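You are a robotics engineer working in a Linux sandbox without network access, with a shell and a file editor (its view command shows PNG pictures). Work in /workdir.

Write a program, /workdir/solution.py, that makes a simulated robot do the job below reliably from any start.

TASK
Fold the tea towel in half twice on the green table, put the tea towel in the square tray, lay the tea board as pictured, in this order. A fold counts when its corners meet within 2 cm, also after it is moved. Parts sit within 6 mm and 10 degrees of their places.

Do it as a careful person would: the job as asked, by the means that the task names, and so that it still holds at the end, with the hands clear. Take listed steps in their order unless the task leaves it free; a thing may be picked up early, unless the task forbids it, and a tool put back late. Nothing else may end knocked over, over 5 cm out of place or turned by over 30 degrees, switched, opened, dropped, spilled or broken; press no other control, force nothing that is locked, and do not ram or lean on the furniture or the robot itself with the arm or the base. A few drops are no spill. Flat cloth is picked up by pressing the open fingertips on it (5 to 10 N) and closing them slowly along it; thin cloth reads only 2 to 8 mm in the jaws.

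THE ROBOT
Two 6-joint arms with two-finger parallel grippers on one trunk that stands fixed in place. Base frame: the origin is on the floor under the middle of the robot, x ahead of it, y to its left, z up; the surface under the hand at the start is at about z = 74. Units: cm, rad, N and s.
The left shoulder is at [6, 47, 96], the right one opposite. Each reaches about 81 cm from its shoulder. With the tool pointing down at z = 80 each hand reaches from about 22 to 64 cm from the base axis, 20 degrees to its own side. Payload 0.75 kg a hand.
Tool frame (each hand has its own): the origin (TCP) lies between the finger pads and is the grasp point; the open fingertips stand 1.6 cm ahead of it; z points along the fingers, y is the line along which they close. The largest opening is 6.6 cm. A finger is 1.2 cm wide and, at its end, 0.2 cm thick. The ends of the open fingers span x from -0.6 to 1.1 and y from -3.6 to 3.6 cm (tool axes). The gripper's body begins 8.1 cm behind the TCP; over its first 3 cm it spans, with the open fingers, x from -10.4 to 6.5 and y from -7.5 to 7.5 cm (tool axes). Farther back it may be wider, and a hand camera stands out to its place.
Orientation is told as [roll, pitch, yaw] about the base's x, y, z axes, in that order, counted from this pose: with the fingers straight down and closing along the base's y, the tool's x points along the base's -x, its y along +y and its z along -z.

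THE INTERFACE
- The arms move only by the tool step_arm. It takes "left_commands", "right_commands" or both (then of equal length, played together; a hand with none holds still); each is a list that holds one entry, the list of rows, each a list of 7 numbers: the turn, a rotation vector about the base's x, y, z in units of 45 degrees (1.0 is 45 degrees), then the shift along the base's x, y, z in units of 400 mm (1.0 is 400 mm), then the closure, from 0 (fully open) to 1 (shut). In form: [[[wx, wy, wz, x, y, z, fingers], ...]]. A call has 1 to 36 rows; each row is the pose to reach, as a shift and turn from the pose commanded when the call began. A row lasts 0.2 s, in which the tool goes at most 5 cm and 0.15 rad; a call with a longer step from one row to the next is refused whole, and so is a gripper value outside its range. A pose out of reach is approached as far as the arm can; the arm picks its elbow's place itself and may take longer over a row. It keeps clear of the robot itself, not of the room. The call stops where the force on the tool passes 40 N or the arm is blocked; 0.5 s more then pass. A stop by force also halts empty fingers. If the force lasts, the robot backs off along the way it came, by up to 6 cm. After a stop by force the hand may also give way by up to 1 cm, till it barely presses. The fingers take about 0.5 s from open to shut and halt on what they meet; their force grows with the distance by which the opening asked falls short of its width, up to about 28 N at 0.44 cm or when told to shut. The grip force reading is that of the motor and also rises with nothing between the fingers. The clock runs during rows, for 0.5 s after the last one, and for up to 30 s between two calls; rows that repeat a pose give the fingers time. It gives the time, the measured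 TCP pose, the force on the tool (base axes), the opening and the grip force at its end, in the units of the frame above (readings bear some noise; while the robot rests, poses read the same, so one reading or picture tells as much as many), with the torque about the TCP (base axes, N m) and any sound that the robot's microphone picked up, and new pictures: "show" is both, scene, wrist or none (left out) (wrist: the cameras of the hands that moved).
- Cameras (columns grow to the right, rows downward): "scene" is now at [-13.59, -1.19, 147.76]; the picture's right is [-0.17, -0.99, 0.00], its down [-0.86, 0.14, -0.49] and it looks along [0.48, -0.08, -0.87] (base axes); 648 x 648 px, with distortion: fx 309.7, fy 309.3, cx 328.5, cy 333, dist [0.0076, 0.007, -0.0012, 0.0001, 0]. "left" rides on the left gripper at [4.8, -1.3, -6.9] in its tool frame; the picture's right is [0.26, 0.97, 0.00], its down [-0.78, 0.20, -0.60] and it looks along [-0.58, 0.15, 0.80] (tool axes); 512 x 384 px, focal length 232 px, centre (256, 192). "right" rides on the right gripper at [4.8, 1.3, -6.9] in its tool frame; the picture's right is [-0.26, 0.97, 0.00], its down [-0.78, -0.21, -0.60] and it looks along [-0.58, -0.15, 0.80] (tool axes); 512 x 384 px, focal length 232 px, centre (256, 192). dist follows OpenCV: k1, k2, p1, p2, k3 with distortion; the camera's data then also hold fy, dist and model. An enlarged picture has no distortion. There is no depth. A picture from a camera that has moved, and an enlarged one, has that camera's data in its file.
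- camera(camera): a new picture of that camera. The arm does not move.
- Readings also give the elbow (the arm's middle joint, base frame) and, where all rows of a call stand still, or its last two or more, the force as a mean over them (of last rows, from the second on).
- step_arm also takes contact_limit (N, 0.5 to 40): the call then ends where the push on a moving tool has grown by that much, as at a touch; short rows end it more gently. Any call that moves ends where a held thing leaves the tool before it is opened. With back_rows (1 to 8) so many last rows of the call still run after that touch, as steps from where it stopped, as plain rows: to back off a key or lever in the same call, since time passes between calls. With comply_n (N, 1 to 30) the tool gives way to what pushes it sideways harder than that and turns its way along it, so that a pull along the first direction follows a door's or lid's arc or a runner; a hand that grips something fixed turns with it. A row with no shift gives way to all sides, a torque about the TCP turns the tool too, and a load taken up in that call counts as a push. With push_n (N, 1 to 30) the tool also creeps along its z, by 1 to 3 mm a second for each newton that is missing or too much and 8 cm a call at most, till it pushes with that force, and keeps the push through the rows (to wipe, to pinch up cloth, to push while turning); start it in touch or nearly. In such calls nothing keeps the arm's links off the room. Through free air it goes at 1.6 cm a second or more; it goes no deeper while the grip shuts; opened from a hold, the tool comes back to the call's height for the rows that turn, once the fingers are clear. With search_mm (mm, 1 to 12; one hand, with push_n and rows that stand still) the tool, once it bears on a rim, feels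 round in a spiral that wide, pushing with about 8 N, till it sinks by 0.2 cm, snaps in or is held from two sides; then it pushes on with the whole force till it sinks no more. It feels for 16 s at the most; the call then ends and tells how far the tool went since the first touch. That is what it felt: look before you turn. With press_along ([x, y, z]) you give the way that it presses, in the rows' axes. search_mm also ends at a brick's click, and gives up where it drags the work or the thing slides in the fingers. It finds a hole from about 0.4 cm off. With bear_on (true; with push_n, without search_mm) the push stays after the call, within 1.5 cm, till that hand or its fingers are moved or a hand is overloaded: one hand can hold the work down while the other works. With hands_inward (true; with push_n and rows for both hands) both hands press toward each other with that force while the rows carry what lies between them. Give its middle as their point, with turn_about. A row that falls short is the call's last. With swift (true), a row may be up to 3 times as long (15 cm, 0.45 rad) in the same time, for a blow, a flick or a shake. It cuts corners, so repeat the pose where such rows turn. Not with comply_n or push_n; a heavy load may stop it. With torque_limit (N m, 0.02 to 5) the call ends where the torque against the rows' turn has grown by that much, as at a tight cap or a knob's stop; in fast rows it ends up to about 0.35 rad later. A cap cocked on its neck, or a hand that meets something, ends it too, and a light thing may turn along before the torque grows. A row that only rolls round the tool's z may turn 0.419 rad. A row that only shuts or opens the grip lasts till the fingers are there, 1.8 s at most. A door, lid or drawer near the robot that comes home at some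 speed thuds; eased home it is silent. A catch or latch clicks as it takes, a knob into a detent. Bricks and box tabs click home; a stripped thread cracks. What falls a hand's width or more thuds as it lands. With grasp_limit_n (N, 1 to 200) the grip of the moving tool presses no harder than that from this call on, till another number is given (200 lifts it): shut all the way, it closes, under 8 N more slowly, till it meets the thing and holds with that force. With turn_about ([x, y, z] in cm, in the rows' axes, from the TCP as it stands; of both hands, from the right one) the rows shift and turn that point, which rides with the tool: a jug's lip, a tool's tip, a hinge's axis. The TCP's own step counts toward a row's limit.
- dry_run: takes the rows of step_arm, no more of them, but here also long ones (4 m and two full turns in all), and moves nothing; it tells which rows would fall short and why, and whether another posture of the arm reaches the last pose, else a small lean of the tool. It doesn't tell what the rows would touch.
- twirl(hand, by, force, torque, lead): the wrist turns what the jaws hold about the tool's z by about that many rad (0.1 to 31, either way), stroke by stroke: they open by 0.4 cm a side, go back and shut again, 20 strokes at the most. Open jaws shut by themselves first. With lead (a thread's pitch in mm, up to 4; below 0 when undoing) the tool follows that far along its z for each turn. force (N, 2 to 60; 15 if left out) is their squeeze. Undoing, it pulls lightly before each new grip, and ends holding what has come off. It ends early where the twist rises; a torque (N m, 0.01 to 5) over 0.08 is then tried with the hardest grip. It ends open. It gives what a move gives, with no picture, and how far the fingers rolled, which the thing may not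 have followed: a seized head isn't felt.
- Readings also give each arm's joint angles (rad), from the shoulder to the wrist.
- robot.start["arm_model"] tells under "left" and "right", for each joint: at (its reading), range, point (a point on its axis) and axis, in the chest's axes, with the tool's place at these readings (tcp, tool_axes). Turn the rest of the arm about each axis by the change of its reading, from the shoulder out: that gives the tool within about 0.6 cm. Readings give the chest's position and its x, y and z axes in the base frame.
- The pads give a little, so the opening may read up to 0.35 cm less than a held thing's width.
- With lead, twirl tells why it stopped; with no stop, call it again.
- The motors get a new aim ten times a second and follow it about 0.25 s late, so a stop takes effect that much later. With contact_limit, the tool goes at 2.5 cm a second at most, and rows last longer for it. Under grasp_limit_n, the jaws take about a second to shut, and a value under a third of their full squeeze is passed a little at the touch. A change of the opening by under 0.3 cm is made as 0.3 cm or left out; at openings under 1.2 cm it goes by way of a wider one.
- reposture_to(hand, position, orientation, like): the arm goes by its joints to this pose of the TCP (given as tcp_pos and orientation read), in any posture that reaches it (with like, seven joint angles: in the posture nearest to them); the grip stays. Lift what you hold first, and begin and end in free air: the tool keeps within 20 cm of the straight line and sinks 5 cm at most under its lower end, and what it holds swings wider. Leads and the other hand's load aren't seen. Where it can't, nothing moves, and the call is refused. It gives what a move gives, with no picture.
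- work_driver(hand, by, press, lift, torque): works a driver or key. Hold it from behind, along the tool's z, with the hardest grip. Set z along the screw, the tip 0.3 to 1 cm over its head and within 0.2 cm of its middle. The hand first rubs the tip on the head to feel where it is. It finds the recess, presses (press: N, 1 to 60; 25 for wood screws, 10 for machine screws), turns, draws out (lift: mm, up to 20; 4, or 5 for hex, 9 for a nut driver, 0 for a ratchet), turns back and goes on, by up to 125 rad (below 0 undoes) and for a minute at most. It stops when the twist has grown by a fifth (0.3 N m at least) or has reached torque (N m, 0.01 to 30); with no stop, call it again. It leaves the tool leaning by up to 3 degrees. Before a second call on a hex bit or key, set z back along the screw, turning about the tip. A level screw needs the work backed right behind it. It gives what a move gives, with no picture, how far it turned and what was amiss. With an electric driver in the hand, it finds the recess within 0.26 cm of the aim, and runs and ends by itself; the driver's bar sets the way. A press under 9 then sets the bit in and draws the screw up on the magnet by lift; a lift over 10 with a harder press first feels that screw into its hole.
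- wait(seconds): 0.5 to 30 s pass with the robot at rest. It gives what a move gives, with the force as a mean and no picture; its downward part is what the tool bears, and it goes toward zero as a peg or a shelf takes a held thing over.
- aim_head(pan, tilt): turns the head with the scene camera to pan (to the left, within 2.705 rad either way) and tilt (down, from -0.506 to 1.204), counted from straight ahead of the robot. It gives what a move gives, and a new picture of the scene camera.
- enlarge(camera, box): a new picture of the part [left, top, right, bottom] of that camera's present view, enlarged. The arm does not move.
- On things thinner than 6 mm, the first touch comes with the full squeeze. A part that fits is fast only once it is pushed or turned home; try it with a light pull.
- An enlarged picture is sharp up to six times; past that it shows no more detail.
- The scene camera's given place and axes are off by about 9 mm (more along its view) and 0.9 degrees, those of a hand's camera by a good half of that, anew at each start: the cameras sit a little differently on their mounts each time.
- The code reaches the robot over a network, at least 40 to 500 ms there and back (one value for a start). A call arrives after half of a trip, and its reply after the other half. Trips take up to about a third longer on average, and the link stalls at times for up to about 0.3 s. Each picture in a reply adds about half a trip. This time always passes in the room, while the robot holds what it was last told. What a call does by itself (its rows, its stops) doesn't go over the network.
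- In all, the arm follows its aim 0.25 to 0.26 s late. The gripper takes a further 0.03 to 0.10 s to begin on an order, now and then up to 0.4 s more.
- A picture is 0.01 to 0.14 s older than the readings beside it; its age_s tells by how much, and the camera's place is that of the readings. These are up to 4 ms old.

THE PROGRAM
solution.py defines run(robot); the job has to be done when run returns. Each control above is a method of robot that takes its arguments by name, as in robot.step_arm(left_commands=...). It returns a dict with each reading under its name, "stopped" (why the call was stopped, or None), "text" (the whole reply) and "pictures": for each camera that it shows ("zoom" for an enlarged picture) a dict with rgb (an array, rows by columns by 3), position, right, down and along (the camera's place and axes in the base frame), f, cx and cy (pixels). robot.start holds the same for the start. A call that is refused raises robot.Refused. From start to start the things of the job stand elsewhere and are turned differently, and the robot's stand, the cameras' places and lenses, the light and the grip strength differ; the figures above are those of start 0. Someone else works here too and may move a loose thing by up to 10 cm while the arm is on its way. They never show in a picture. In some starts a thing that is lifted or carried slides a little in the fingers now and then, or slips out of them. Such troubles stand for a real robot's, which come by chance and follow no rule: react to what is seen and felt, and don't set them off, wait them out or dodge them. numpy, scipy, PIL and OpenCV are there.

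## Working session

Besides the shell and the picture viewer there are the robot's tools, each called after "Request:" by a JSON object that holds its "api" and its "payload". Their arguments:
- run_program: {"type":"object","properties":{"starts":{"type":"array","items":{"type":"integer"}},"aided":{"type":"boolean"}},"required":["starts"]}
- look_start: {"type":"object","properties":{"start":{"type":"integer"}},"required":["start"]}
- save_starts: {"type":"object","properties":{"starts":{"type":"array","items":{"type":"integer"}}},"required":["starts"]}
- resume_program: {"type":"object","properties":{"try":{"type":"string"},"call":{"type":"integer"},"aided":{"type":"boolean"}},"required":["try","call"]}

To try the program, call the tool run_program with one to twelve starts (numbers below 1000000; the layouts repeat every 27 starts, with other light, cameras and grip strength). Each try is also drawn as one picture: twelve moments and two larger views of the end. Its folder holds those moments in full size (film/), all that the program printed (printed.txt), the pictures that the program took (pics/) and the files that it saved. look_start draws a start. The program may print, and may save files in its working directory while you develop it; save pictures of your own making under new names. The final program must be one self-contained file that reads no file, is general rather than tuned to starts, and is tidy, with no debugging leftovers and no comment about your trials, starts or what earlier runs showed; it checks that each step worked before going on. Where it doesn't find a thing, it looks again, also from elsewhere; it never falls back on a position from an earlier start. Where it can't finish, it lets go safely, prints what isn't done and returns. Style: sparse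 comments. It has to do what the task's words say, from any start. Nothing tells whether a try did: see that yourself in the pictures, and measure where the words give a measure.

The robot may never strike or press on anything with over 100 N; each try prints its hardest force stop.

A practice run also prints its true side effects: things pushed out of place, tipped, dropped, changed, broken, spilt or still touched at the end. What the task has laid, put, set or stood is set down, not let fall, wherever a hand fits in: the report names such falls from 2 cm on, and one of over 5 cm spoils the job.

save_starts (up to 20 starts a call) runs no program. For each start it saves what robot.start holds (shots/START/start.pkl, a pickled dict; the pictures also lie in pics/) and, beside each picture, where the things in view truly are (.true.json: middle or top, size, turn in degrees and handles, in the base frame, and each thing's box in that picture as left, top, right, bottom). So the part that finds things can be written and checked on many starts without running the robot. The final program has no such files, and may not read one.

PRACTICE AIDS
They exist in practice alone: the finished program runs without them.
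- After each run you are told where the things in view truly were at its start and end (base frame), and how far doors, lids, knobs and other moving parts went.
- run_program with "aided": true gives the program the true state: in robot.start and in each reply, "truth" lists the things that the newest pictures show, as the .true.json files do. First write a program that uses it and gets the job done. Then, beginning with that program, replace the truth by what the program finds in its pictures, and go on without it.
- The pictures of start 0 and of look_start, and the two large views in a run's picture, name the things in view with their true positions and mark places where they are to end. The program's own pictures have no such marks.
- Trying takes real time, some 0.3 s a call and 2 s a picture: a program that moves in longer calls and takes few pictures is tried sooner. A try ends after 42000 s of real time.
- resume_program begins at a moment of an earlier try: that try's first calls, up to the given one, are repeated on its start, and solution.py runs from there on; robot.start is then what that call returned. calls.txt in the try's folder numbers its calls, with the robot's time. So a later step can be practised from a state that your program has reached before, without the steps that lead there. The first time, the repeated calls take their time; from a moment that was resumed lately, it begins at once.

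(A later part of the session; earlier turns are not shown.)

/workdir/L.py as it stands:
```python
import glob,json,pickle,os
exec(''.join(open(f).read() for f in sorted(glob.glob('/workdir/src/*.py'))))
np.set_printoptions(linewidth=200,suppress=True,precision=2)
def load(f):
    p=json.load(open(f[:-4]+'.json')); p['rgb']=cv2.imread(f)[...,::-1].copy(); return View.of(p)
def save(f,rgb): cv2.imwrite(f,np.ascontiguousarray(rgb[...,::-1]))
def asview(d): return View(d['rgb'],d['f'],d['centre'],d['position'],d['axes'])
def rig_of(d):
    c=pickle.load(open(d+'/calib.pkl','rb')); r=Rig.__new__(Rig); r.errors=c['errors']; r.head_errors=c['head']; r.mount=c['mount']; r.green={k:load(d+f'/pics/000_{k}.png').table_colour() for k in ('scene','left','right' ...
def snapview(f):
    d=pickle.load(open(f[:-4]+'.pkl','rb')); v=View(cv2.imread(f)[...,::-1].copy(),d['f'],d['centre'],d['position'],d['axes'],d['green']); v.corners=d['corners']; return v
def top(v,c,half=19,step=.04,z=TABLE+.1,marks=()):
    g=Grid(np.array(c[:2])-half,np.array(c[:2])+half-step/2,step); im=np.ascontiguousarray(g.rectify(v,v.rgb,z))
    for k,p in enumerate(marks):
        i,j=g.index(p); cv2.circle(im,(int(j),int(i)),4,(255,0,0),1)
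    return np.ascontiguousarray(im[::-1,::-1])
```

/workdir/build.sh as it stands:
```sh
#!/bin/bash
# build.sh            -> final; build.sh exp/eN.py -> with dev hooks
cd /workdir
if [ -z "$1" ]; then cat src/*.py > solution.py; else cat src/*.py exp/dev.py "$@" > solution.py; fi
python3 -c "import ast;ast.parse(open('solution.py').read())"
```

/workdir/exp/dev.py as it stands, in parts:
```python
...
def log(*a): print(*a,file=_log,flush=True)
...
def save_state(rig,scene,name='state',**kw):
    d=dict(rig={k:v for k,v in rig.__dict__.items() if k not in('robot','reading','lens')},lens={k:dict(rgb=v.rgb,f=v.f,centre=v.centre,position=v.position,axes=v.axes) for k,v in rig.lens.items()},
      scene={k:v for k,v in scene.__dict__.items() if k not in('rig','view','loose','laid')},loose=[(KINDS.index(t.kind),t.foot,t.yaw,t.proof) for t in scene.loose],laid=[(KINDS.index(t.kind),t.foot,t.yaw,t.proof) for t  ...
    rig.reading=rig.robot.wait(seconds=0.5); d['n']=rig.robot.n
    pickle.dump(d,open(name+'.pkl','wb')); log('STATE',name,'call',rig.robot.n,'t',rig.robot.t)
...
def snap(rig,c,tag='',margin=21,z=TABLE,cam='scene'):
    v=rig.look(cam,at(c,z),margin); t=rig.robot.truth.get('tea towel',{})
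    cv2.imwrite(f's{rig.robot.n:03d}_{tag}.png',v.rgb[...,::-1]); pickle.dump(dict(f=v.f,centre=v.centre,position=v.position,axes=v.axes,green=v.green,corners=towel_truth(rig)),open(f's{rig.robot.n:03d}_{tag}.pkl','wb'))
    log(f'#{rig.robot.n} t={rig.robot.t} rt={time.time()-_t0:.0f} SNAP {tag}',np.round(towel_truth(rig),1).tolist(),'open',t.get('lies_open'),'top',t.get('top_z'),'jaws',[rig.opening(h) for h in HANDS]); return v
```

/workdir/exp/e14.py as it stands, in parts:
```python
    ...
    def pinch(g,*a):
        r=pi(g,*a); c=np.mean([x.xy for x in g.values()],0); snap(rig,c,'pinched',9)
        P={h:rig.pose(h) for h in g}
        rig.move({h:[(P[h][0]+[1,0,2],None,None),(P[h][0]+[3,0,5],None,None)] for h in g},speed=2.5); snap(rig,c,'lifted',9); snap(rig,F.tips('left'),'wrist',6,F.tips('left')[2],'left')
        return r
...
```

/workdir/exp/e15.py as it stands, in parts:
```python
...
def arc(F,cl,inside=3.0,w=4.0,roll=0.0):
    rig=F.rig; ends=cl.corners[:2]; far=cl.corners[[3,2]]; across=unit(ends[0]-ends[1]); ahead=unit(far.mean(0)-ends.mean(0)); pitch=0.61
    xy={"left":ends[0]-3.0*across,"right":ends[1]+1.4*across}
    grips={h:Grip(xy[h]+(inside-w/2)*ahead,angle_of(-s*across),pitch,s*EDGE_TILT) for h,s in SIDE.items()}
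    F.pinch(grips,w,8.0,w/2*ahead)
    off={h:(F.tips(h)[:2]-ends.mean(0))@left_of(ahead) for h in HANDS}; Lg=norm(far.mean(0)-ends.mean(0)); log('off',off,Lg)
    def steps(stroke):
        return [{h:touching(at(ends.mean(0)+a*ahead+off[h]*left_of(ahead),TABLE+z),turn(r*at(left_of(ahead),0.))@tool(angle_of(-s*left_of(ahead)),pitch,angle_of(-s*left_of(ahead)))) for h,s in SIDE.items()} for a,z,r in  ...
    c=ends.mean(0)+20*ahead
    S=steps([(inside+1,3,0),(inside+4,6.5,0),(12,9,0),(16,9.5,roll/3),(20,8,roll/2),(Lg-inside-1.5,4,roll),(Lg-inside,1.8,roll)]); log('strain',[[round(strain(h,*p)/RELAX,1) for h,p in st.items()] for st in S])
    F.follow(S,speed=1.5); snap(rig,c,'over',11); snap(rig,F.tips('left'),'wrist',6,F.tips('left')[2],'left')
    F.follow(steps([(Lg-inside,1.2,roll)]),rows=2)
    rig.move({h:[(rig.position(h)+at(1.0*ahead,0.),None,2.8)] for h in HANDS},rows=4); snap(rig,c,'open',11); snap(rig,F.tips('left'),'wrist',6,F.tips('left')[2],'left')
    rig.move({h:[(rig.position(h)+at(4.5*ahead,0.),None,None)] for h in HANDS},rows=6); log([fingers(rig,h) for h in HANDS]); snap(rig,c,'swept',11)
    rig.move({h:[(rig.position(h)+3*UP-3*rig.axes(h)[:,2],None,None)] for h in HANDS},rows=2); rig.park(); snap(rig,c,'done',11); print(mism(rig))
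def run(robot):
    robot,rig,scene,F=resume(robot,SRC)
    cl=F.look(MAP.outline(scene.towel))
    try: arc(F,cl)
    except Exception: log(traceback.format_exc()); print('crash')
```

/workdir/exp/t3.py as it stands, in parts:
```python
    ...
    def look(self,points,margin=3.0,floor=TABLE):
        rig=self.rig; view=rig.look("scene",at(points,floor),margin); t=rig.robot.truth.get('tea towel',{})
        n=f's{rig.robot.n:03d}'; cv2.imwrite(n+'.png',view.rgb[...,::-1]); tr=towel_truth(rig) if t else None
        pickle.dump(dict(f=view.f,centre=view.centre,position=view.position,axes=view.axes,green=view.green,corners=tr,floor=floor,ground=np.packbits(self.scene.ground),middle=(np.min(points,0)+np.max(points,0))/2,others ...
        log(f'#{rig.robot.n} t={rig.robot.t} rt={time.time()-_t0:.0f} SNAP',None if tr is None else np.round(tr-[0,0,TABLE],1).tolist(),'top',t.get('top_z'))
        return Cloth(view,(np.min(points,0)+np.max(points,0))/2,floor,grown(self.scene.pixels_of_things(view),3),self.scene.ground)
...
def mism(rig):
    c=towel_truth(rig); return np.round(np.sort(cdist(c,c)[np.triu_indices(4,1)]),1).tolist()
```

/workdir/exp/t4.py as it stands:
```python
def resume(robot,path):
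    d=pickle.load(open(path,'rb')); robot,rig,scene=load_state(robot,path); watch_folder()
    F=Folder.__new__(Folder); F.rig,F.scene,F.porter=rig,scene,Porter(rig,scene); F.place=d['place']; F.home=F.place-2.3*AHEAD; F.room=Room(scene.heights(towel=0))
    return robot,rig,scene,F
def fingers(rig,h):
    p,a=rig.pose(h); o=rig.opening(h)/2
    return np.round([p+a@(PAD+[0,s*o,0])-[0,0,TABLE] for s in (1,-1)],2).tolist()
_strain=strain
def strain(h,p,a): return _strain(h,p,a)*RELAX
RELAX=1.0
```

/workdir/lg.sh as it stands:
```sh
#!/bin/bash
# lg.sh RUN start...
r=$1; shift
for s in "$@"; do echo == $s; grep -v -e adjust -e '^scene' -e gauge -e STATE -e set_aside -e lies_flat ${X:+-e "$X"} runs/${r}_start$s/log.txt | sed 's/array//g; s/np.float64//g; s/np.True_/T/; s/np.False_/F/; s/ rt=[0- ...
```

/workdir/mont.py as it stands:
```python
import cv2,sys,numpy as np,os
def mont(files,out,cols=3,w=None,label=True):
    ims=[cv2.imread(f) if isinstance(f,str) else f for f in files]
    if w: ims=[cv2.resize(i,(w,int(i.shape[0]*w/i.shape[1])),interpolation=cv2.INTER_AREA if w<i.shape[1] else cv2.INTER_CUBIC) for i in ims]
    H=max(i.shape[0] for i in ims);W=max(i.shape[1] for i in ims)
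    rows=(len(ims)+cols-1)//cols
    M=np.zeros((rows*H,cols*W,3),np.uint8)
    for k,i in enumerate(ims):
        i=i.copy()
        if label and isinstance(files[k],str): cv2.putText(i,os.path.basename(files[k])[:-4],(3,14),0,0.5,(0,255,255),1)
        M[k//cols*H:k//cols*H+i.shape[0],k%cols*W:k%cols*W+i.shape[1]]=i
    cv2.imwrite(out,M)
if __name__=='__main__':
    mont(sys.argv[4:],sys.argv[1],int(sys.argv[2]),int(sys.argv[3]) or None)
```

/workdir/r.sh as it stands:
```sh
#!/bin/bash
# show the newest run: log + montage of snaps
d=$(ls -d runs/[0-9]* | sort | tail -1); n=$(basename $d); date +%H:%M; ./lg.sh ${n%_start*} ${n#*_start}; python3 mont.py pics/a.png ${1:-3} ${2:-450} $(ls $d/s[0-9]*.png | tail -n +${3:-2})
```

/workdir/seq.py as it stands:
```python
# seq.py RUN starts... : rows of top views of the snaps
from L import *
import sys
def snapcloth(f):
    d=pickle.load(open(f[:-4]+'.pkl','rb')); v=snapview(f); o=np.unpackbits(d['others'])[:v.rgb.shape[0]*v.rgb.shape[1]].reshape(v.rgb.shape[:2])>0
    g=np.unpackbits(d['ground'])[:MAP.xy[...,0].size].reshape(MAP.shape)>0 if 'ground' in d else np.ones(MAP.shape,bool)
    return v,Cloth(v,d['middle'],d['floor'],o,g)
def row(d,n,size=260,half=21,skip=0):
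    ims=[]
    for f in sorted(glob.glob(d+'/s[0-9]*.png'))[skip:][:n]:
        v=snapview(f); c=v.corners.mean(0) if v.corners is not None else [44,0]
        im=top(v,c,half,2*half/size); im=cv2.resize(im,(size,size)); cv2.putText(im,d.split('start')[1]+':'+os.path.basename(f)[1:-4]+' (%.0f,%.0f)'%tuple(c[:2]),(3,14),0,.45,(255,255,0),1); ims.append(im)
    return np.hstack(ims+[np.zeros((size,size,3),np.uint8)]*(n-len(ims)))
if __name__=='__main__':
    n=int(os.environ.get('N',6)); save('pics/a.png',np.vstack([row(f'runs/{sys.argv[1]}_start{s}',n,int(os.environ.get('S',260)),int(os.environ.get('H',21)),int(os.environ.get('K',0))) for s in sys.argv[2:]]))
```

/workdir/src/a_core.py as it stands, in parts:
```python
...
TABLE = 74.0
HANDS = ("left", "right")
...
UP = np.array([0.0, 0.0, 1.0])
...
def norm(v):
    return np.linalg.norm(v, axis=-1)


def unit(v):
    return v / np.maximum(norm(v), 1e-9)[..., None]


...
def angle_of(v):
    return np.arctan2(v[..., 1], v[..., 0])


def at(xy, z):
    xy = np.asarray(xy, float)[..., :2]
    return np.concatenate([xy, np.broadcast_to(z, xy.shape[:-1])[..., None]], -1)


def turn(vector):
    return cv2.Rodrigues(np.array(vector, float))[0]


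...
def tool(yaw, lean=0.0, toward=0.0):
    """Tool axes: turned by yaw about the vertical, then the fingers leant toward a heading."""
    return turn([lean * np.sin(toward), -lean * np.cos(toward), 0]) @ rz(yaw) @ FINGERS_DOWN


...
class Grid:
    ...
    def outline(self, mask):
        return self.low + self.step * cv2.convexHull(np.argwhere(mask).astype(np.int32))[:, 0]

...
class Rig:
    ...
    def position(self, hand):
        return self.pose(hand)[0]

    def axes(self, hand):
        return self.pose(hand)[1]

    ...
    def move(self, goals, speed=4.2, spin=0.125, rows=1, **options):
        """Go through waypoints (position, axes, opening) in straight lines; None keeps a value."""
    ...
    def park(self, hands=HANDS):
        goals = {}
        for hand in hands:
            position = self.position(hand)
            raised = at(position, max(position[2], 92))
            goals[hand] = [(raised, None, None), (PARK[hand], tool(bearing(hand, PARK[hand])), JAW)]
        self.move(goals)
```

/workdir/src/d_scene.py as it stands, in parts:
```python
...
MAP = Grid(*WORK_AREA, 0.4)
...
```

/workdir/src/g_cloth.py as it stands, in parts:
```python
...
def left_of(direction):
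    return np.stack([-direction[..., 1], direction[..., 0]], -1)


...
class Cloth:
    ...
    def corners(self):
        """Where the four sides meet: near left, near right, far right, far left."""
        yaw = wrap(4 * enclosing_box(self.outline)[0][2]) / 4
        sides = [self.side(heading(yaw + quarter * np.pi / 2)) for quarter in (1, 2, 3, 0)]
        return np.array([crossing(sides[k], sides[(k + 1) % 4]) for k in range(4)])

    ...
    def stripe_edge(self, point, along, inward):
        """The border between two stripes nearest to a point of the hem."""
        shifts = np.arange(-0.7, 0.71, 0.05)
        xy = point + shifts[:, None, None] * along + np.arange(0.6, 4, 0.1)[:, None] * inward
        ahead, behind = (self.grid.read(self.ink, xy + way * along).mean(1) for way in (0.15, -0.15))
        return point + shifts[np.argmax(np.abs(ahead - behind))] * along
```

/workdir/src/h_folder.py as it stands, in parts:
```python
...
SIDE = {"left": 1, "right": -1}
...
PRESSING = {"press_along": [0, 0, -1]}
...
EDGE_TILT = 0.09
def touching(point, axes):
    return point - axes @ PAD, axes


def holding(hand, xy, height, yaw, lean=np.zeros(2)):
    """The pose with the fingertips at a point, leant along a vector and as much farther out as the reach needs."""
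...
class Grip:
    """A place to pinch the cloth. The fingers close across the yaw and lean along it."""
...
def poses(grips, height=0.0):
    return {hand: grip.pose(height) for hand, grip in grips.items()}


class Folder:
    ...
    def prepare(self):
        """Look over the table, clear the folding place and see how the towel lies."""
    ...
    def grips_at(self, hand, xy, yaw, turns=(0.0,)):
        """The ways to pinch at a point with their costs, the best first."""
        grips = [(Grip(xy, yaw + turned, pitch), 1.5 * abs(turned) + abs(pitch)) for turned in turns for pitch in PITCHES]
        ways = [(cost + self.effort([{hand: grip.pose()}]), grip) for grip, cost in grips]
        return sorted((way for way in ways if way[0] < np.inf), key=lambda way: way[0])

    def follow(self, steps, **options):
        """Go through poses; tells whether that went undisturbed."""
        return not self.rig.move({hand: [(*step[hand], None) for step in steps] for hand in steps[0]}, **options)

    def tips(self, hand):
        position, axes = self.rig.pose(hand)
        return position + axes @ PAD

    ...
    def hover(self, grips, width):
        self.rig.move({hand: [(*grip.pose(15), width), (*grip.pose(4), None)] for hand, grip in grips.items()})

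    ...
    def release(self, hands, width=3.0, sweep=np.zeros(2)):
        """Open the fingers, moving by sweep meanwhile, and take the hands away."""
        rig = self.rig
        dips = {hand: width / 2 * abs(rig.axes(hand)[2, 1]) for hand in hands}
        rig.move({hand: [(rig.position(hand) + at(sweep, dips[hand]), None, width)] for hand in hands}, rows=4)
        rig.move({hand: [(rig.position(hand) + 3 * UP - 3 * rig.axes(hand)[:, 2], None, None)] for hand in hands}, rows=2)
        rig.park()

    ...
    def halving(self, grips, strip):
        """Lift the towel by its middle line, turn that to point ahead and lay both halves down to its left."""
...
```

View /workdir/pics/a.png

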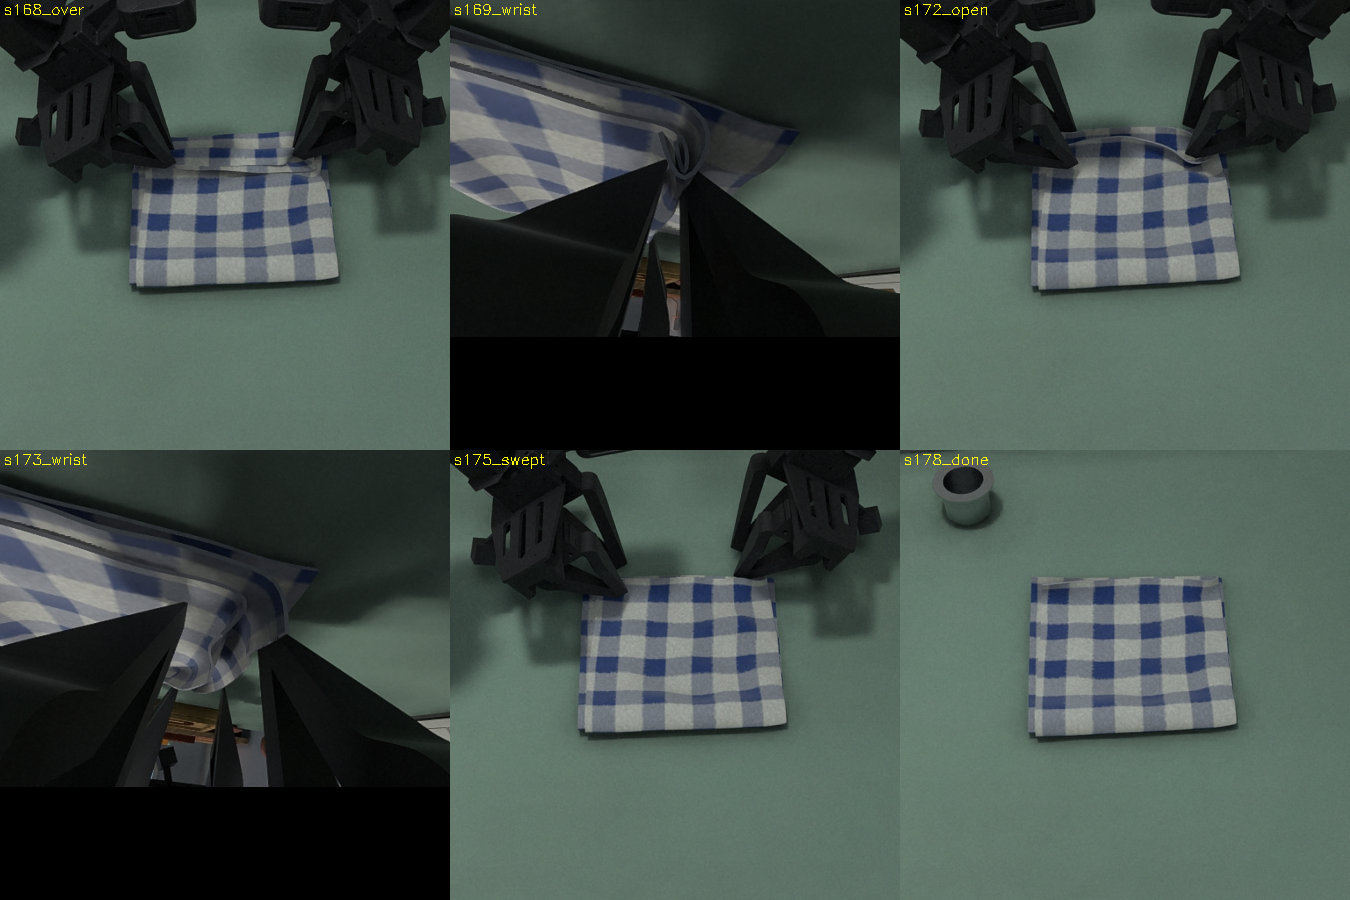

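```bash
cd /workdir; sed -i 's/try: arc(F,cl)/try: arc(F,cl,2.0,3.2)/; s/at(4.5\*ahead,0.)/at(6.5*ahead,0.)/; s/rows=6); log/rows=8); log/' exp/e15.py; ./build.sh exp/t3.py exp/t4.py exp/e15.py
```

```text
(no output)
```

Request:
{"api": "resume_program", "payload": {"try": "026_start14", "call": 160, "aided": true}}

```text
start 14: the program ran to its end; ended at 323 s after 18 calls; force stops 0; side effects: none; picture: runs/030_start14/film.png
truly, at the start (base frame, cm): tea towel middle [50.2, -4.2, 75.9], its own corners [[45.4, 4.7, 74.1], [46.4, -7.1, 74.1], [57.8, -11.8, 74.1], [59.2, 6.2, 74.1]], 34% lying open; green table top [58.8, 25.0, 74.0], turned 90.0 degrees; basket top [56.6, 32.5, 74.5], turned -88.0 degrees; bamboo tea board middle [43.8, -33.5, 75.1], turned -90.0 degrees; cup stand middle [32.3, 32.2, 74.6], turned -50.0 degrees; celadon cup middle [33.9, 41.7, 76.0], turned 36.0 degrees; cup stand middle [35.4, 7.7, 74.6], turned -57.0 degrees; celadon cup middle [41.1, 33.1, 76.0], turned -87.0 degrees; cup stand middle [28.7, 20.9, 74.6], turned -93.0 degrees; celadon cup middle [50.2, 12.7, 76.0], turned 129.0 degrees; small clay pot middle [72.6, -35.0, 76.8], turned 148.0 degrees; steel infuser middle [64.6, 11.3, 75.8], turned 162.0 degrees; clay lid middle [51.5, -14.4, 75.5], turned 83.0 degrees; square tray middle [56.6, 32.5, 75.5], turned -88.0 degrees; thumb nut middle [35.8, 48.0, 74.5], turned -90.0 degrees; circuit board middle [43.8, 50.5, 75.0], turned -90.0 degrees
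truly, at the end (base frame, cm): tea towel middle [50.2, -1.2, 74.7], its own corners [[54.9, 4.8, 74.9], [53.9, 6.8, 74.1], [52.8, 8.4, 74.1], [56.5, 6.3, 75.1]], 27% lying open; green table top [58.8, 25.0, 74.0], turned 90.0 degrees; basket top [56.6, 32.5, 74.5], turned -88.0 degrees; bamboo tea board middle [43.8, -33.5, 75.1], turned -90.0 degrees; cup stand middle [32.3, 32.2, 74.6], turned -50.0 degrees; celadon cup middle [33.9, 41.7, 76.0], turned 36.0 degrees; cup stand middle [36.4, 23.7, 74.6], turned -47.0 degrees; celadon cup middle [41.1, 33.1, 76.0], turned -87.0 degrees; cup stand middle [28.7, 20.9, 74.6], turned -93.0 degrees; celadon cup middle [41.6, 40.5, 76.0], turned 129.0 degrees; small clay pot middle [72.6, -35.0, 76.8], turned 148.0 degrees; steel infuser middle [64.6, 11.3, 75.8], turned 162.0 degrees; clay lid middle [63.5, -40.7, 75.5], turned 54.0 degrees; thumb nut middle [30.8, 48.0, 74.5], turned -90.0 degrees; thumb nut middle [35.8, 48.0, 74.5], turned -90.0 degrees; thumb nut middle [30.8, 53.0, 74.5], turned -90.0 degrees
[1.9, 2.2, 2.4, 2.8, 4.2, 4.4]
```

```bash
cd /workdir; ./r.sh 3 400
```

```text
05:11
== 14
#161 t=296.3 SNAP [[26.0, 4.9, 0.1], [54.6, 5.9, 0.1], [54.8, 6.3, 0.1], [26.3, 5.9, 0.1]] top 75.7
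#166 t=307.4 pinch True [('left', ([26.81, 3.32]), -88, 35, 'tip-aim', ([ 1.67, -0.57, 0.48]), 0.7), ('right', ([27.08, -6.6 ]), 92, 35, 'tip-aim', ([1.63, 0.66, 0.51]), 0.65)]
off {'left': (3.5917838594713056), 'right': (-5.09224188243611)} 28.64289823066355
strain [[(0.3), (0.4)], [0.0, 0.0], [0.0, 0.0], [0.0, 0.0], [0.0, 0.0], [(0.2), 0.0], [(0.5), (0.1)]]
#168 t=312.8 SNAP over [[52.6, 4.9, 74.8], [53.5, 6.2, 74.1], [52.5, 8.0, 74.1], [52.4, 5.6, 75.2]] open 0.24 top 77.8 jaws [0.25, 0.25]
#169 t=312.8 SNAP wrist [[52.6, 4.9, 74.8], [53.5, 6.2, 74.1], [52.5, 8.0, 74.1], [52.4, 5.6, 75.2]] open 0.24 top 77.8 jaws [0.25, 0.25]
#172 t=315.6 SNAP open [[52.8, 4.7, 74.8], [53.4, 6.4, 74.1], [52.5, 8.2, 74.1], [53.1, 5.1, 77.2]] open 0.24 top 77.8 jaws [2.77, 2.84]
#173 t=315.6 SNAP wrist [[52.8, 4.7, 74.8], [53.4, 6.4, 74.1], [52.5, 8.2, 74.1], [53.0, 5.1, 77.2]] open 0.24 top 77.8 jaws [2.77, 2.84]
[[[56.86, 2.84, 1.06], [54.09, 2.84, 1.05]], [[54.5, -5.96, 1.09], [57.34, -5.95, 1.08]]]
#175 t=317.0 SNAP swept [[53.3, 4.8, 74.9], [53.4, 6.7, 74.1], [52.2, 8.4, 74.1], [54.3, 5.5, 77.2]] open 0.24 top 77.7 jaws [2.77, 2.84]
#178 t=322.8 SNAP done [[54.2, 4.8, 74.9], [53.2, 6.8, 74.1], [52.1, 8.4, 74.1], [55.8, 6.3, 75.1]] open 0.27 top 77.2 jaws [6.57, 6.61]
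```

View /workdir/pics/a.png

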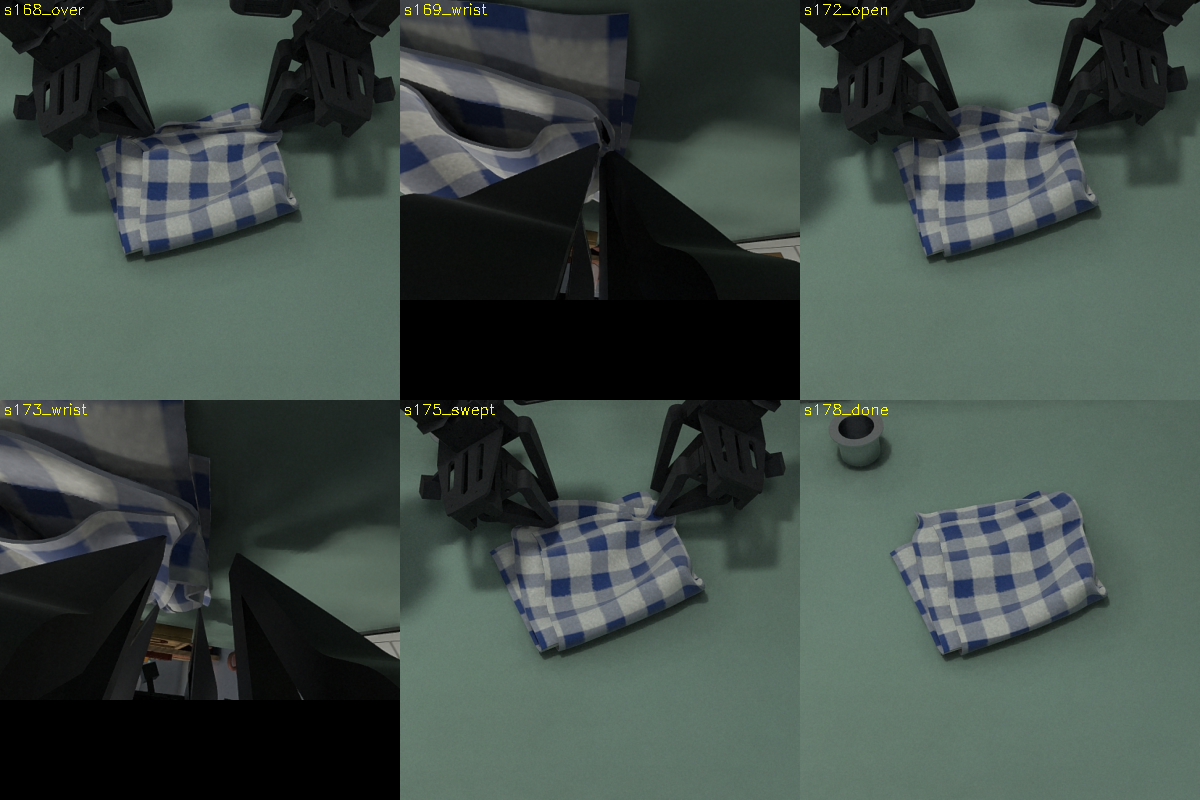

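```bash
cd /workdir; cat > exp/e15.py <<'E'
RELAX=0.6
SRC='/workdir/runs/026_start14/st-9.pkl'
def arc(F,cl,inside=3.0,w=4.0,roll=0.0,iron=0.5):
    rig=F.rig; ends=cl.corners[:2]; far=cl.corners[[3,2]]; across=unit(ends[0]-ends[1]); ahead=unit(far.mean(0)-ends.mean(0)); pitch=0.61
    xy={"left":ends[0]-2.6*across,"right":ends[1]+1.4*across}
    grips={h:Grip(xy[h]+(inside-w/2)*ahead,angle_of(-s*across),pitch,s*EDGE_TILT) for h,s in SIDE.items()}
    F.pinch(grips,w,8.0,w/2*ahead)
    off={h:(F.tips(h)[:2]-ends.mean(0))@left_of(ahead) for h in HANDS}; Lg=norm(far.mean(0)-ends.mean(0)); log('off',off,Lg)
    def pose(h,a,z,r,op=0.,out=0.):
        s=SIDE[h]; A=turn(r*at(left_of(ahead),0.))@tool(angle_of(-s*left_of(ahead)),pitch,angle_of(-s*left_of(ahead)))
        p,A=touching(at(ends.mean(0)+a*ahead+(off[h]+s*out)*left_of(ahead),TABLE+z),A); return p+s*op/2*A[:,1],A
    steps=lambda stroke:[{h:pose(h,*k) for h in HANDS} for k in stroke]
    c=ends.mean(0)+20*ahead; H=Lg/2-inside
    S=steps([(inside+1.5,3,0),(inside+4.5,6.5,0),(Lg/2-1.5,H,0),(Lg/2+1.5,H+.3,roll/3),(Lg/2+6,H-3,roll/2),(Lg-inside-1.5,4,roll),(Lg-inside,1.8,roll)]); log('strain',[[round(strain(h,*p)/RELAX,1) for h,p in st.items()] for st in S])
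    F.follow(S[:2],speed=1.5); snap(rig,ends.mean(0)+8*ahead,'up',14); F.follow(S[2:4],speed=1.5); snap(rig,ends.mean(0)+14*ahead,'top',14)
    F.follow(S[4:],speed=1.5); snap(rig,c,'over',11); snap(rig,F.tips('left'),'wrist',6,F.tips('left')[2],'left')
    F.follow(steps([(Lg-inside,1.2,roll)]),rows=2)
    rig.move({h:[(*pose(h,Lg-inside-.4,1.1,roll,3.0),3.0)] for h in HANDS},rows=4); snap(rig,c,'open',11); log([fingers(rig,h) for h in HANDS])
    F.follow(steps([(Lg-1.5,iron+.4,-.2,3.0),(Lg+.2,iron+.1,-.35,3.0),(Lg+1.5,iron,-.45,3.0)]),speed=.7); log([fingers(rig,h) for h in HANDS]); snap(rig,c,'swept',11); snap(rig,F.tips('left'),'wrist',6,F.tips('left')[2],'left')
    rig.move({h:[(rig.position(h)+3*UP-3*rig.axes(h)[:,2],None,None)] for h in HANDS},rows=2); rig.park(); snap(rig,c,'done',11); print(mism(rig))
def run(robot):
    robot,rig,scene,F=resume(robot,SRC)
    cl=F.look(MAP.outline(scene.towel))
    try: arc(F,cl,2.5,3.6)
    except Exception: log(traceback.format_exc()); print('crash')
E
./build.sh exp/t3.py exp/t4.py exp/e15.py
```

```text
(no output)
```

Request:
{"api": "resume_program", "payload": {"try": "026_start14", "call": 160, "aided": true}}

```text
start 14: the program ran to its end; ended at 326 s after 22 calls; force stops 0; side effects: none; picture: runs/031_start14/film.png
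truly, at the start (base frame, cm): tea towel middle [50.2, -4.2, 75.9], its own corners [[45.4, 4.7, 74.1], [46.4, -7.1, 74.1], [57.8, -11.8, 74.1], [59.2, 6.2, 74.1]], 34% lying open; green table top [58.8, 25.0, 74.0], turned 90.0 degrees; basket top [56.6, 32.5, 74.5], turned -88.0 degrees; bamboo tea board middle [43.8, -33.5, 75.1], turned -90.0 degrees; cup stand middle [32.3, 32.2, 74.6], turned -50.0 degrees; celadon cup middle [33.9, 41.7, 76.0], turned 36.0 degrees; cup stand middle [35.4, 7.7, 74.6], turned -57.0 degrees; celadon cup middle [41.1, 33.1, 76.0], turned -87.0 degrees; cup stand middle [28.7, 20.9, 74.6], turned -93.0 degrees; celadon cup middle [50.2, 12.7, 76.0], turned 129.0 degrees; small clay pot middle [72.6, -35.0, 76.8], turned 148.0 degrees; steel infuser middle [64.6, 11.3, 75.8], turned 162.0 degrees; clay lid middle [51.5, -14.4, 75.5], turned 83.0 degrees; square tray middle [56.6, 32.5, 75.5], turned -88.0 degrees; thumb nut middle [35.8, 48.0, 74.5], turned -90.0 degrees; circuit board middle [43.8, 50.5, 75.0], turned -90.0 degrees
truly, at the end (base frame, cm): tea towel middle [53.3, -0.8, 74.5], its own corners [[59.2, 4.9, 74.9], [58.4, 6.2, 74.1], [58.5, 6.8, 74.3], [61.3, 6.2, 74.2]], 27% lying open; green table top [58.8, 25.0, 74.0], turned 90.0 degrees; basket top [56.6, 32.5, 74.5], turned -88.0 degrees; bamboo tea board middle [43.8, -33.5, 75.1], turned -90.0 degrees; cup stand middle [32.3, 32.2, 74.6], turned -50.0 degrees; celadon cup middle [33.9, 41.7, 76.0], turned 36.0 degrees; cup stand middle [36.4, 23.7, 74.6], turned -47.0 degrees; celadon cup middle [41.1, 33.1, 76.0], turned -87.0 degrees; cup stand middle [28.7, 20.9, 74.6], turned -93.0 degrees; celadon cup middle [41.6, 40.5, 76.0], turned 129.0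 degrees; small clay pot middle [72.6, -35.0, 76.8], turned 148.0 degrees; steel infuser middle [64.6, 11.3, 75.8], turned 162.0 degrees; clay lid middle [63.5, -40.7, 75.5], turned 54.0 degrees; thumb nut middle [30.8, 48.0, 74.5], turned -90.0 degrees; thumb nut middle [35.8, 48.0, 74.5], turned -90.0 degrees; thumb nut middle [30.8, 53.0, 74.5], turned -90.0 degrees
[0.6, 1.7, 2.1, 2.6, 2.9, 2.9]
```

```bash
cd /workdir; ./r.sh 4 360
```

```text
05:15
== 14
#161 t=296.3 SNAP [[26.0, 4.9, 0.1], [54.6, 5.9, 0.1], [54.8, 6.3, 0.1], [26.3, 5.9, 0.1]] top 75.7
#166 t=306.6 pinch True [('left', ([27.1 , 3.72]), -88, 35, 'tip-aim', ([ 1.75, -0.6 , 0.43]), 0.23), ('right', ([27.38, -6.6 ]), 92, 35, 'tip-aim', ([1.83, 0.81, 0.48]), 0.61)]
off {'left': (3.9604202612599932), 'right': (-4.943845386159604)} 28.64289823066355
strain [[(0.2), (0.3)], [0.0, 0.0], [0.0, 0.0], [0.0, 0.0], [0.0, 0.0], [(0.1), 0.0], [(0.4), (0.0)]]
#168 t=308.7 SNAP up [[33.3, 4.8, 79.4], [53.9, 5.7, 74.1], [54.0, 6.2, 74.1], [33.4, 5.3, 80.5]] open 0.38 top 81.1 jaws [0.23, 0.59]
#170 t=311.4 SNAP top [[42.1, 4.4, 85.6], [53.9, 5.7, 74.1], [54.0, 6.2, 74.1], [42.2, 4.9, 86.6]] open 0.25 top 87.4 jaws [0.23, 0.43]
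#172 t=314.4 SNAP over [[52.5, 4.3, 75.7], [53.9, 5.8, 74.1], [54.0, 6.4, 74.2], [52.6, 4.8, 76.7]] open 0.24 top 77.5 jaws [0.23, 0.43]
#173 t=314.4 SNAP wrist [[52.5, 4.3, 75.7], [53.9, 5.8, 74.1], [54.0, 6.4, 74.2], [52.6, 4.8, 76.7]] open 0.24 top 77.5 jaws [0.23, 0.43]
#176 t=317.3 SNAP open [[52.0, 4.5, 74.9], [53.9, 6.1, 74.1], [54.0, 6.7, 74.2], [52.2, 4.1, 76.6]] open 0.24 top 76.8 jaws [2.99, 3.04]
[[[55.26, 2.92, 1.11], [52.27, 2.95, 1.12]], [[52.09, -5.8, 0.91], [55.13, -5.8, 0.91]]]
[[[59.3, 3.12, 2.03], [56.6, 3.14, 0.73]], [[56.63, -5.78, 0.73], [59.35, -5.77, 2.04]]]
#178 t=319.6 SNAP swept [[56.7, 4.6, 74.5], [57.7, 6.2, 74.1], [57.8, 6.8, 74.3], [56.9, 4.4, 76.3]] open 0.25 top 76.4 jaws [2.99, 3.02]
#179 t=319.6 SNAP wrist [[56.7, 4.6, 74.5], [57.7, 6.2, 74.1], [57.8, 6.8, 74.3], [56.9, 4.4, 76.3]] open 0.25 top 76.4 jaws [2.99, 3.02]
#182 t=325.5 SNAP done [[58.5, 4.9, 74.9], [57.7, 6.2, 74.1], [57.8, 6.8, 74.3], [60.6, 6.2, 74.2]] open 0.27 top 76.7 jaws [6.59, 6.44]
```

View /workdir/pics/a.png

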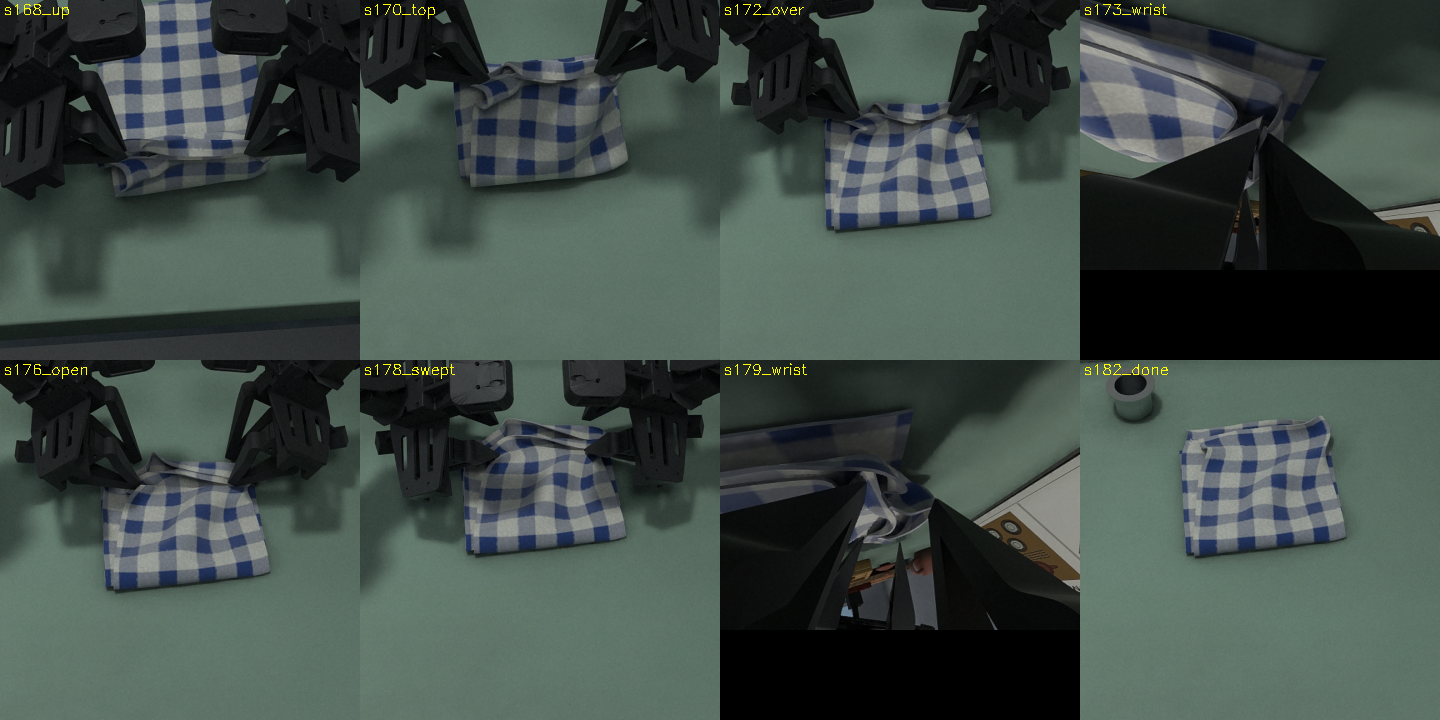

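```bash
cd /workdir
python3 - <<'E'
from seq import *
ims=[]
for f in ('runs/026_start14/s159.png','runs/026_start15/s169.png'):
    v=snapview(f); ims.append(top(v,[41,-1],16,.04,marks=v.corners))
save('pics/a.png',np.hstack(ims))
E
```

```text
(no output)
```

View /workdir/pics/a.png

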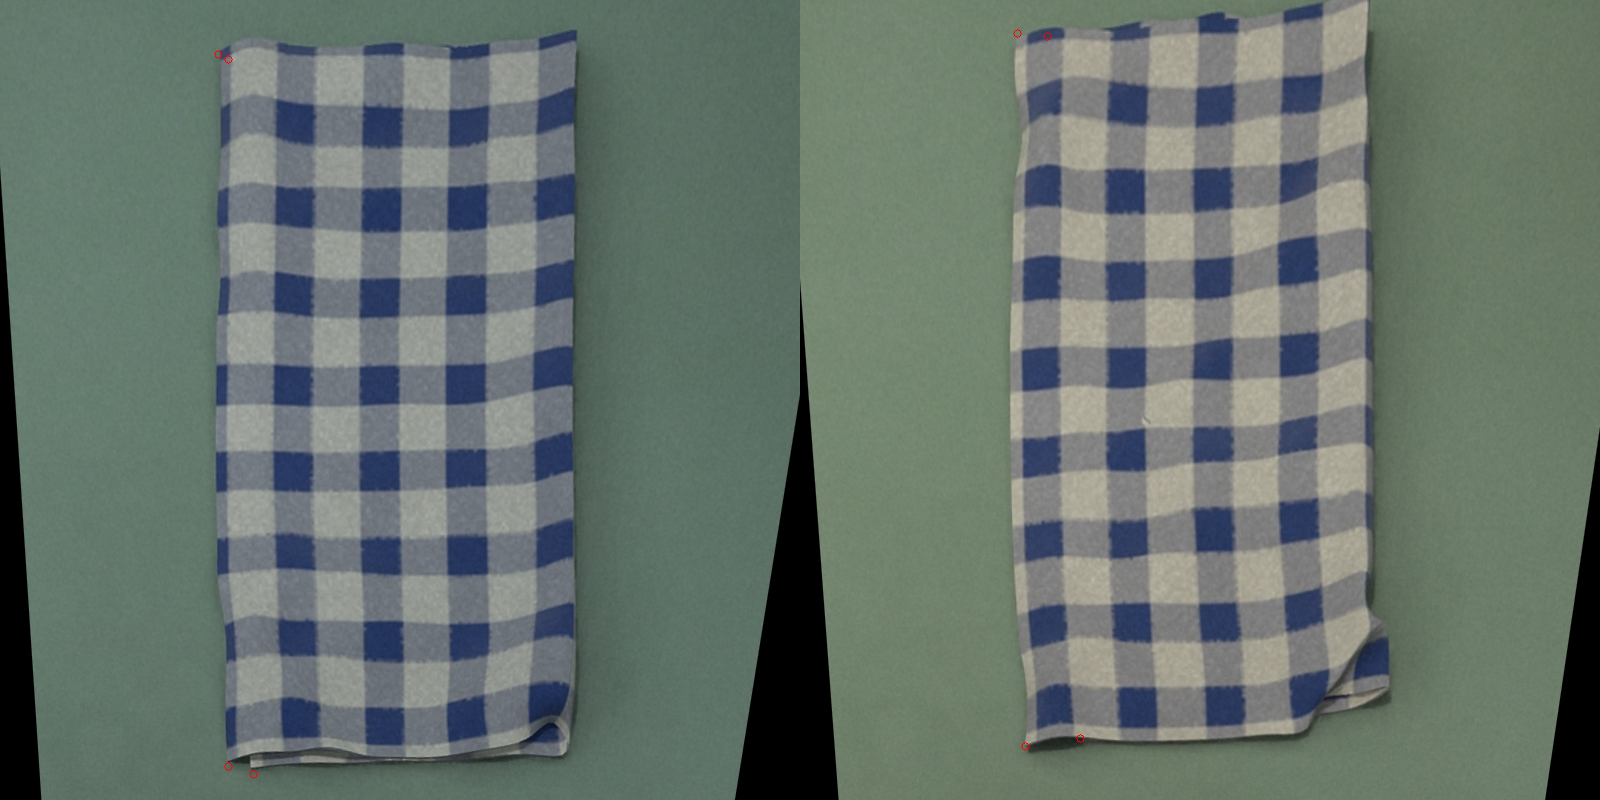

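```bash
cd /workdir; cat > exp/t5.py <<'E'
def h1(F,cloth,bias=0.7,shift=0.,w=3.0):
    near_left, near_right, far_right, far_left = cloth.corners
    across = unit(near_right + far_right - near_left - far_left); grips = {}
    for hand, near, far in (("left", near_left, far_left), ("right", near_right, far_right)):
        inward = SIDE[hand] * across
        middle = cloth.stripe_edge((near + far) / 2, unit(far - near), inward)
        grips[hand] = F.grips_at(hand, middle + 1.5 * inward+bias*unit(far-near), angle_of(across))[0][1]
    lift,lay=F.halving(grips,F.home+[0,shift])
    F.pinch(grips,w); F.follow(lift,speed=2.5,spin=.09); F.follow(lay,speed=1.5); F.release(HANDS)
def h2(F,cloth,edge=0.35,fold=0.5,bias=0.0,w=3.0,pitch=0.55):
    rig=F.rig; near_left, near_right, far_right, far_left = cloth.corners
    across = unit(near_right + far_right - near_left - far_left); ahead=left_of(across); grips={}
    for hand, near, far,d in (("left", near_left, far_left,edge), ("right", near_right, far_right,fold)):
        inward = SIDE[hand] * across
        middle = cloth.stripe_edge((near + far) / 2, unit(far - near), inward)
        rim=cloth.outline[np.argmin(norm(cloth.outline-middle))]; middle=middle+((rim-middle)@inward)*inward; log(hand,'middle',middle,(near+far)/2)
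        grips[hand]=Grip(middle+(d+.5)*inward+bias*ahead,angle_of(inward),pitch)
    c=(grips['left'].xy+grips['right'].xy)/2
    F.hover(grips,w)
    for z in (2,1.0,0.5,0.1): F.follow([poses(grips,z)],rows=2); log(z,[F.tips(h)-at(grips[h].xy,TABLE) for h in HANDS])
    snap(rig,grips['left'].xy,'land',3.5,TABLE,'left')
    rig.move({hand: [(None, None, None)] for hand in grips}, rows=5, push_n=6, **PRESSING); log('pushed',[F.tips(h)-at(grips[h].xy,TABLE) for h in HANDS]); snap(rig,grips['left'].xy,'push',3.5,TABLE,'left')
    rig.move({hand: [(None, None, 0.0)] for hand in grips},rows=6, push_n=6, grasp_limit_n=200, **PRESSING); log('shut',[F.tips(h)-at(grips[h].xy,TABLE) for h in HANDS]); snap(rig,grips['left'].xy,'shut',3.5,TABLE,'left'); snap(rig,grips['right'].xy,'shut',3.5,TABLE,'right')
    half=norm(grips['left'].xy-grips['right'].xy)/2-.2
    def step(a,z): return {h:holding(h,c+a*ahead-s*half*across,z,grips[h].yaw,grips[h].lean) for h,s in SIDE.items()}
    F.follow([step(0,3),step(0,6)],speed=2); snap(rig,grips['left'].xy,'up',8,TABLE+3,'left')
    F.follow([step(0,11),step(0,16),step(-8,16),step(-8,16),step(-8,16)],speed=2.5); snap(rig,c-8*ahead,'hang',12,TABLE+8)
    F.follow([step(a+1.5,z) for a,z in ((-8,13),(-2,8.5),(3,4),(6.5,1.7),(6.6,1.0))],speed=1.5); snap(rig,c,'laid',12)
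    F.release(HANDS); snap(rig,c,'done',11)
E
cat > exp/e16.py <<'E'
SRC='/workdir/runs/026_start14/st5.pkl'
def run(robot):
    robot,rig,scene,F=resume(robot,SRC)
    cl=F.look(MAP.outline(scene.towel))
    try:
        h1(F,cl); cl=F.prepare(); print(mism(rig)); save_state(rig,scene,'h1',place=F.place)
        h2(F,cl); print(mism(rig))
    except Exception: log(traceback.format_exc()); print('crash')
E
./build.sh exp/t3.py exp/t4.py exp/t5.py exp/e16.py
```

```text
(no output)
```

Request:
{"api": "resume_program", "payload": {"try": "026_start14", "call": 143, "aided": true}}

```text
start 14: the program ran to its end; ended at 340 s after 44 calls; force stops 0; side effects: none; picture: runs/032_start14/film.png
truly, at the start (base frame, cm): tea towel middle [50.2, -4.2, 75.9], its own corners [[45.4, 4.7, 74.1], [46.4, -7.1, 74.1], [57.8, -11.8, 74.1], [59.2, 6.2, 74.1]], 34% lying open; green table top [58.8, 25.0, 74.0], turned 90.0 degrees; basket top [56.6, 32.5, 74.5], turned -88.0 degrees; bamboo tea board middle [43.8, -33.5, 75.1], turned -90.0 degrees; cup stand middle [32.3, 32.2, 74.6], turned -50.0 degrees; celadon cup middle [33.9, 41.7, 76.0], turned 36.0 degrees; cup stand middle [35.4, 7.7, 74.6], turned -57.0 degrees; celadon cup middle [41.1, 33.1, 76.0], turned -87.0 degrees; cup stand middle [28.7, 20.9, 74.6], turned -93.0 degrees; celadon cup middle [50.2, 12.7, 76.0], turned 129.0 degrees; small clay pot middle [72.6, -35.0, 76.8], turned 148.0 degrees; steel infuser middle [64.6, 11.3, 75.8], turned 162.0 degrees; clay lid middle [51.5, -14.4, 75.5], turned 83.0 degrees; square tray middle [56.6, 32.5, 75.5], turned -88.0 degrees; thumb nut middle [35.8, 48.0, 74.5], turned -90.0 degrees; circuit board middle [43.8, 50.5,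 75.0], turned -90.0 degrees
truly, at the end (base frame, cm): tea towel middle [42.1, 2.5, 74.8], its own corners [[28.2, 6.6, 74.4], [56.0, 5.7, 74.2], [40.0, 12.3, 74.5], [37.8, 8.2, 75.4]], 36% lying open; green table top [58.8, 25.0, 74.0], turned 90.0 degrees; basket top [56.6, 32.5, 74.5], turned -88.0 degrees; bamboo tea board middle [43.8, -33.5, 75.1], turned -90.0 degrees; cup stand middle [32.3, 32.2, 74.6], turned -50.0 degrees; celadon cup middle [33.9, 41.7, 76.0], turned 36.0 degrees; cup stand middle [36.4, 23.7, 74.6], turned -47.0 degrees; celadon cup middle [41.1, 33.1, 76.0], turned -87.0 degrees; cup stand middle [28.7, 20.9, 74.6], turned -93.0 degrees; celadon cup middle [41.6, 40.5, 76.0], turned 129.0 degrees; small clay pot middle [72.6, -35.0, 76.8], turned 148.0 degrees; steel infuser middle [64.6, 11.3, 75.8], turned 162.0 degrees; clay lid middle [63.5, -40.7, 75.5], turned 54.0 degrees; thumb nut middle [30.8, 48.0, 74.5], turned -90.0 degrees; thumb nut middle [35.8, 48.0, 74.5], turned -90.0 degrees; thumb nut middle [30.8, 53.0, 74.5], turned -90.0 degrees
[0.2, 0.4, 28.5, 28.5, 28.6, 28.6]
[4.7, 9.8, 13.1, 17.3, 18.4, 27.8]
```

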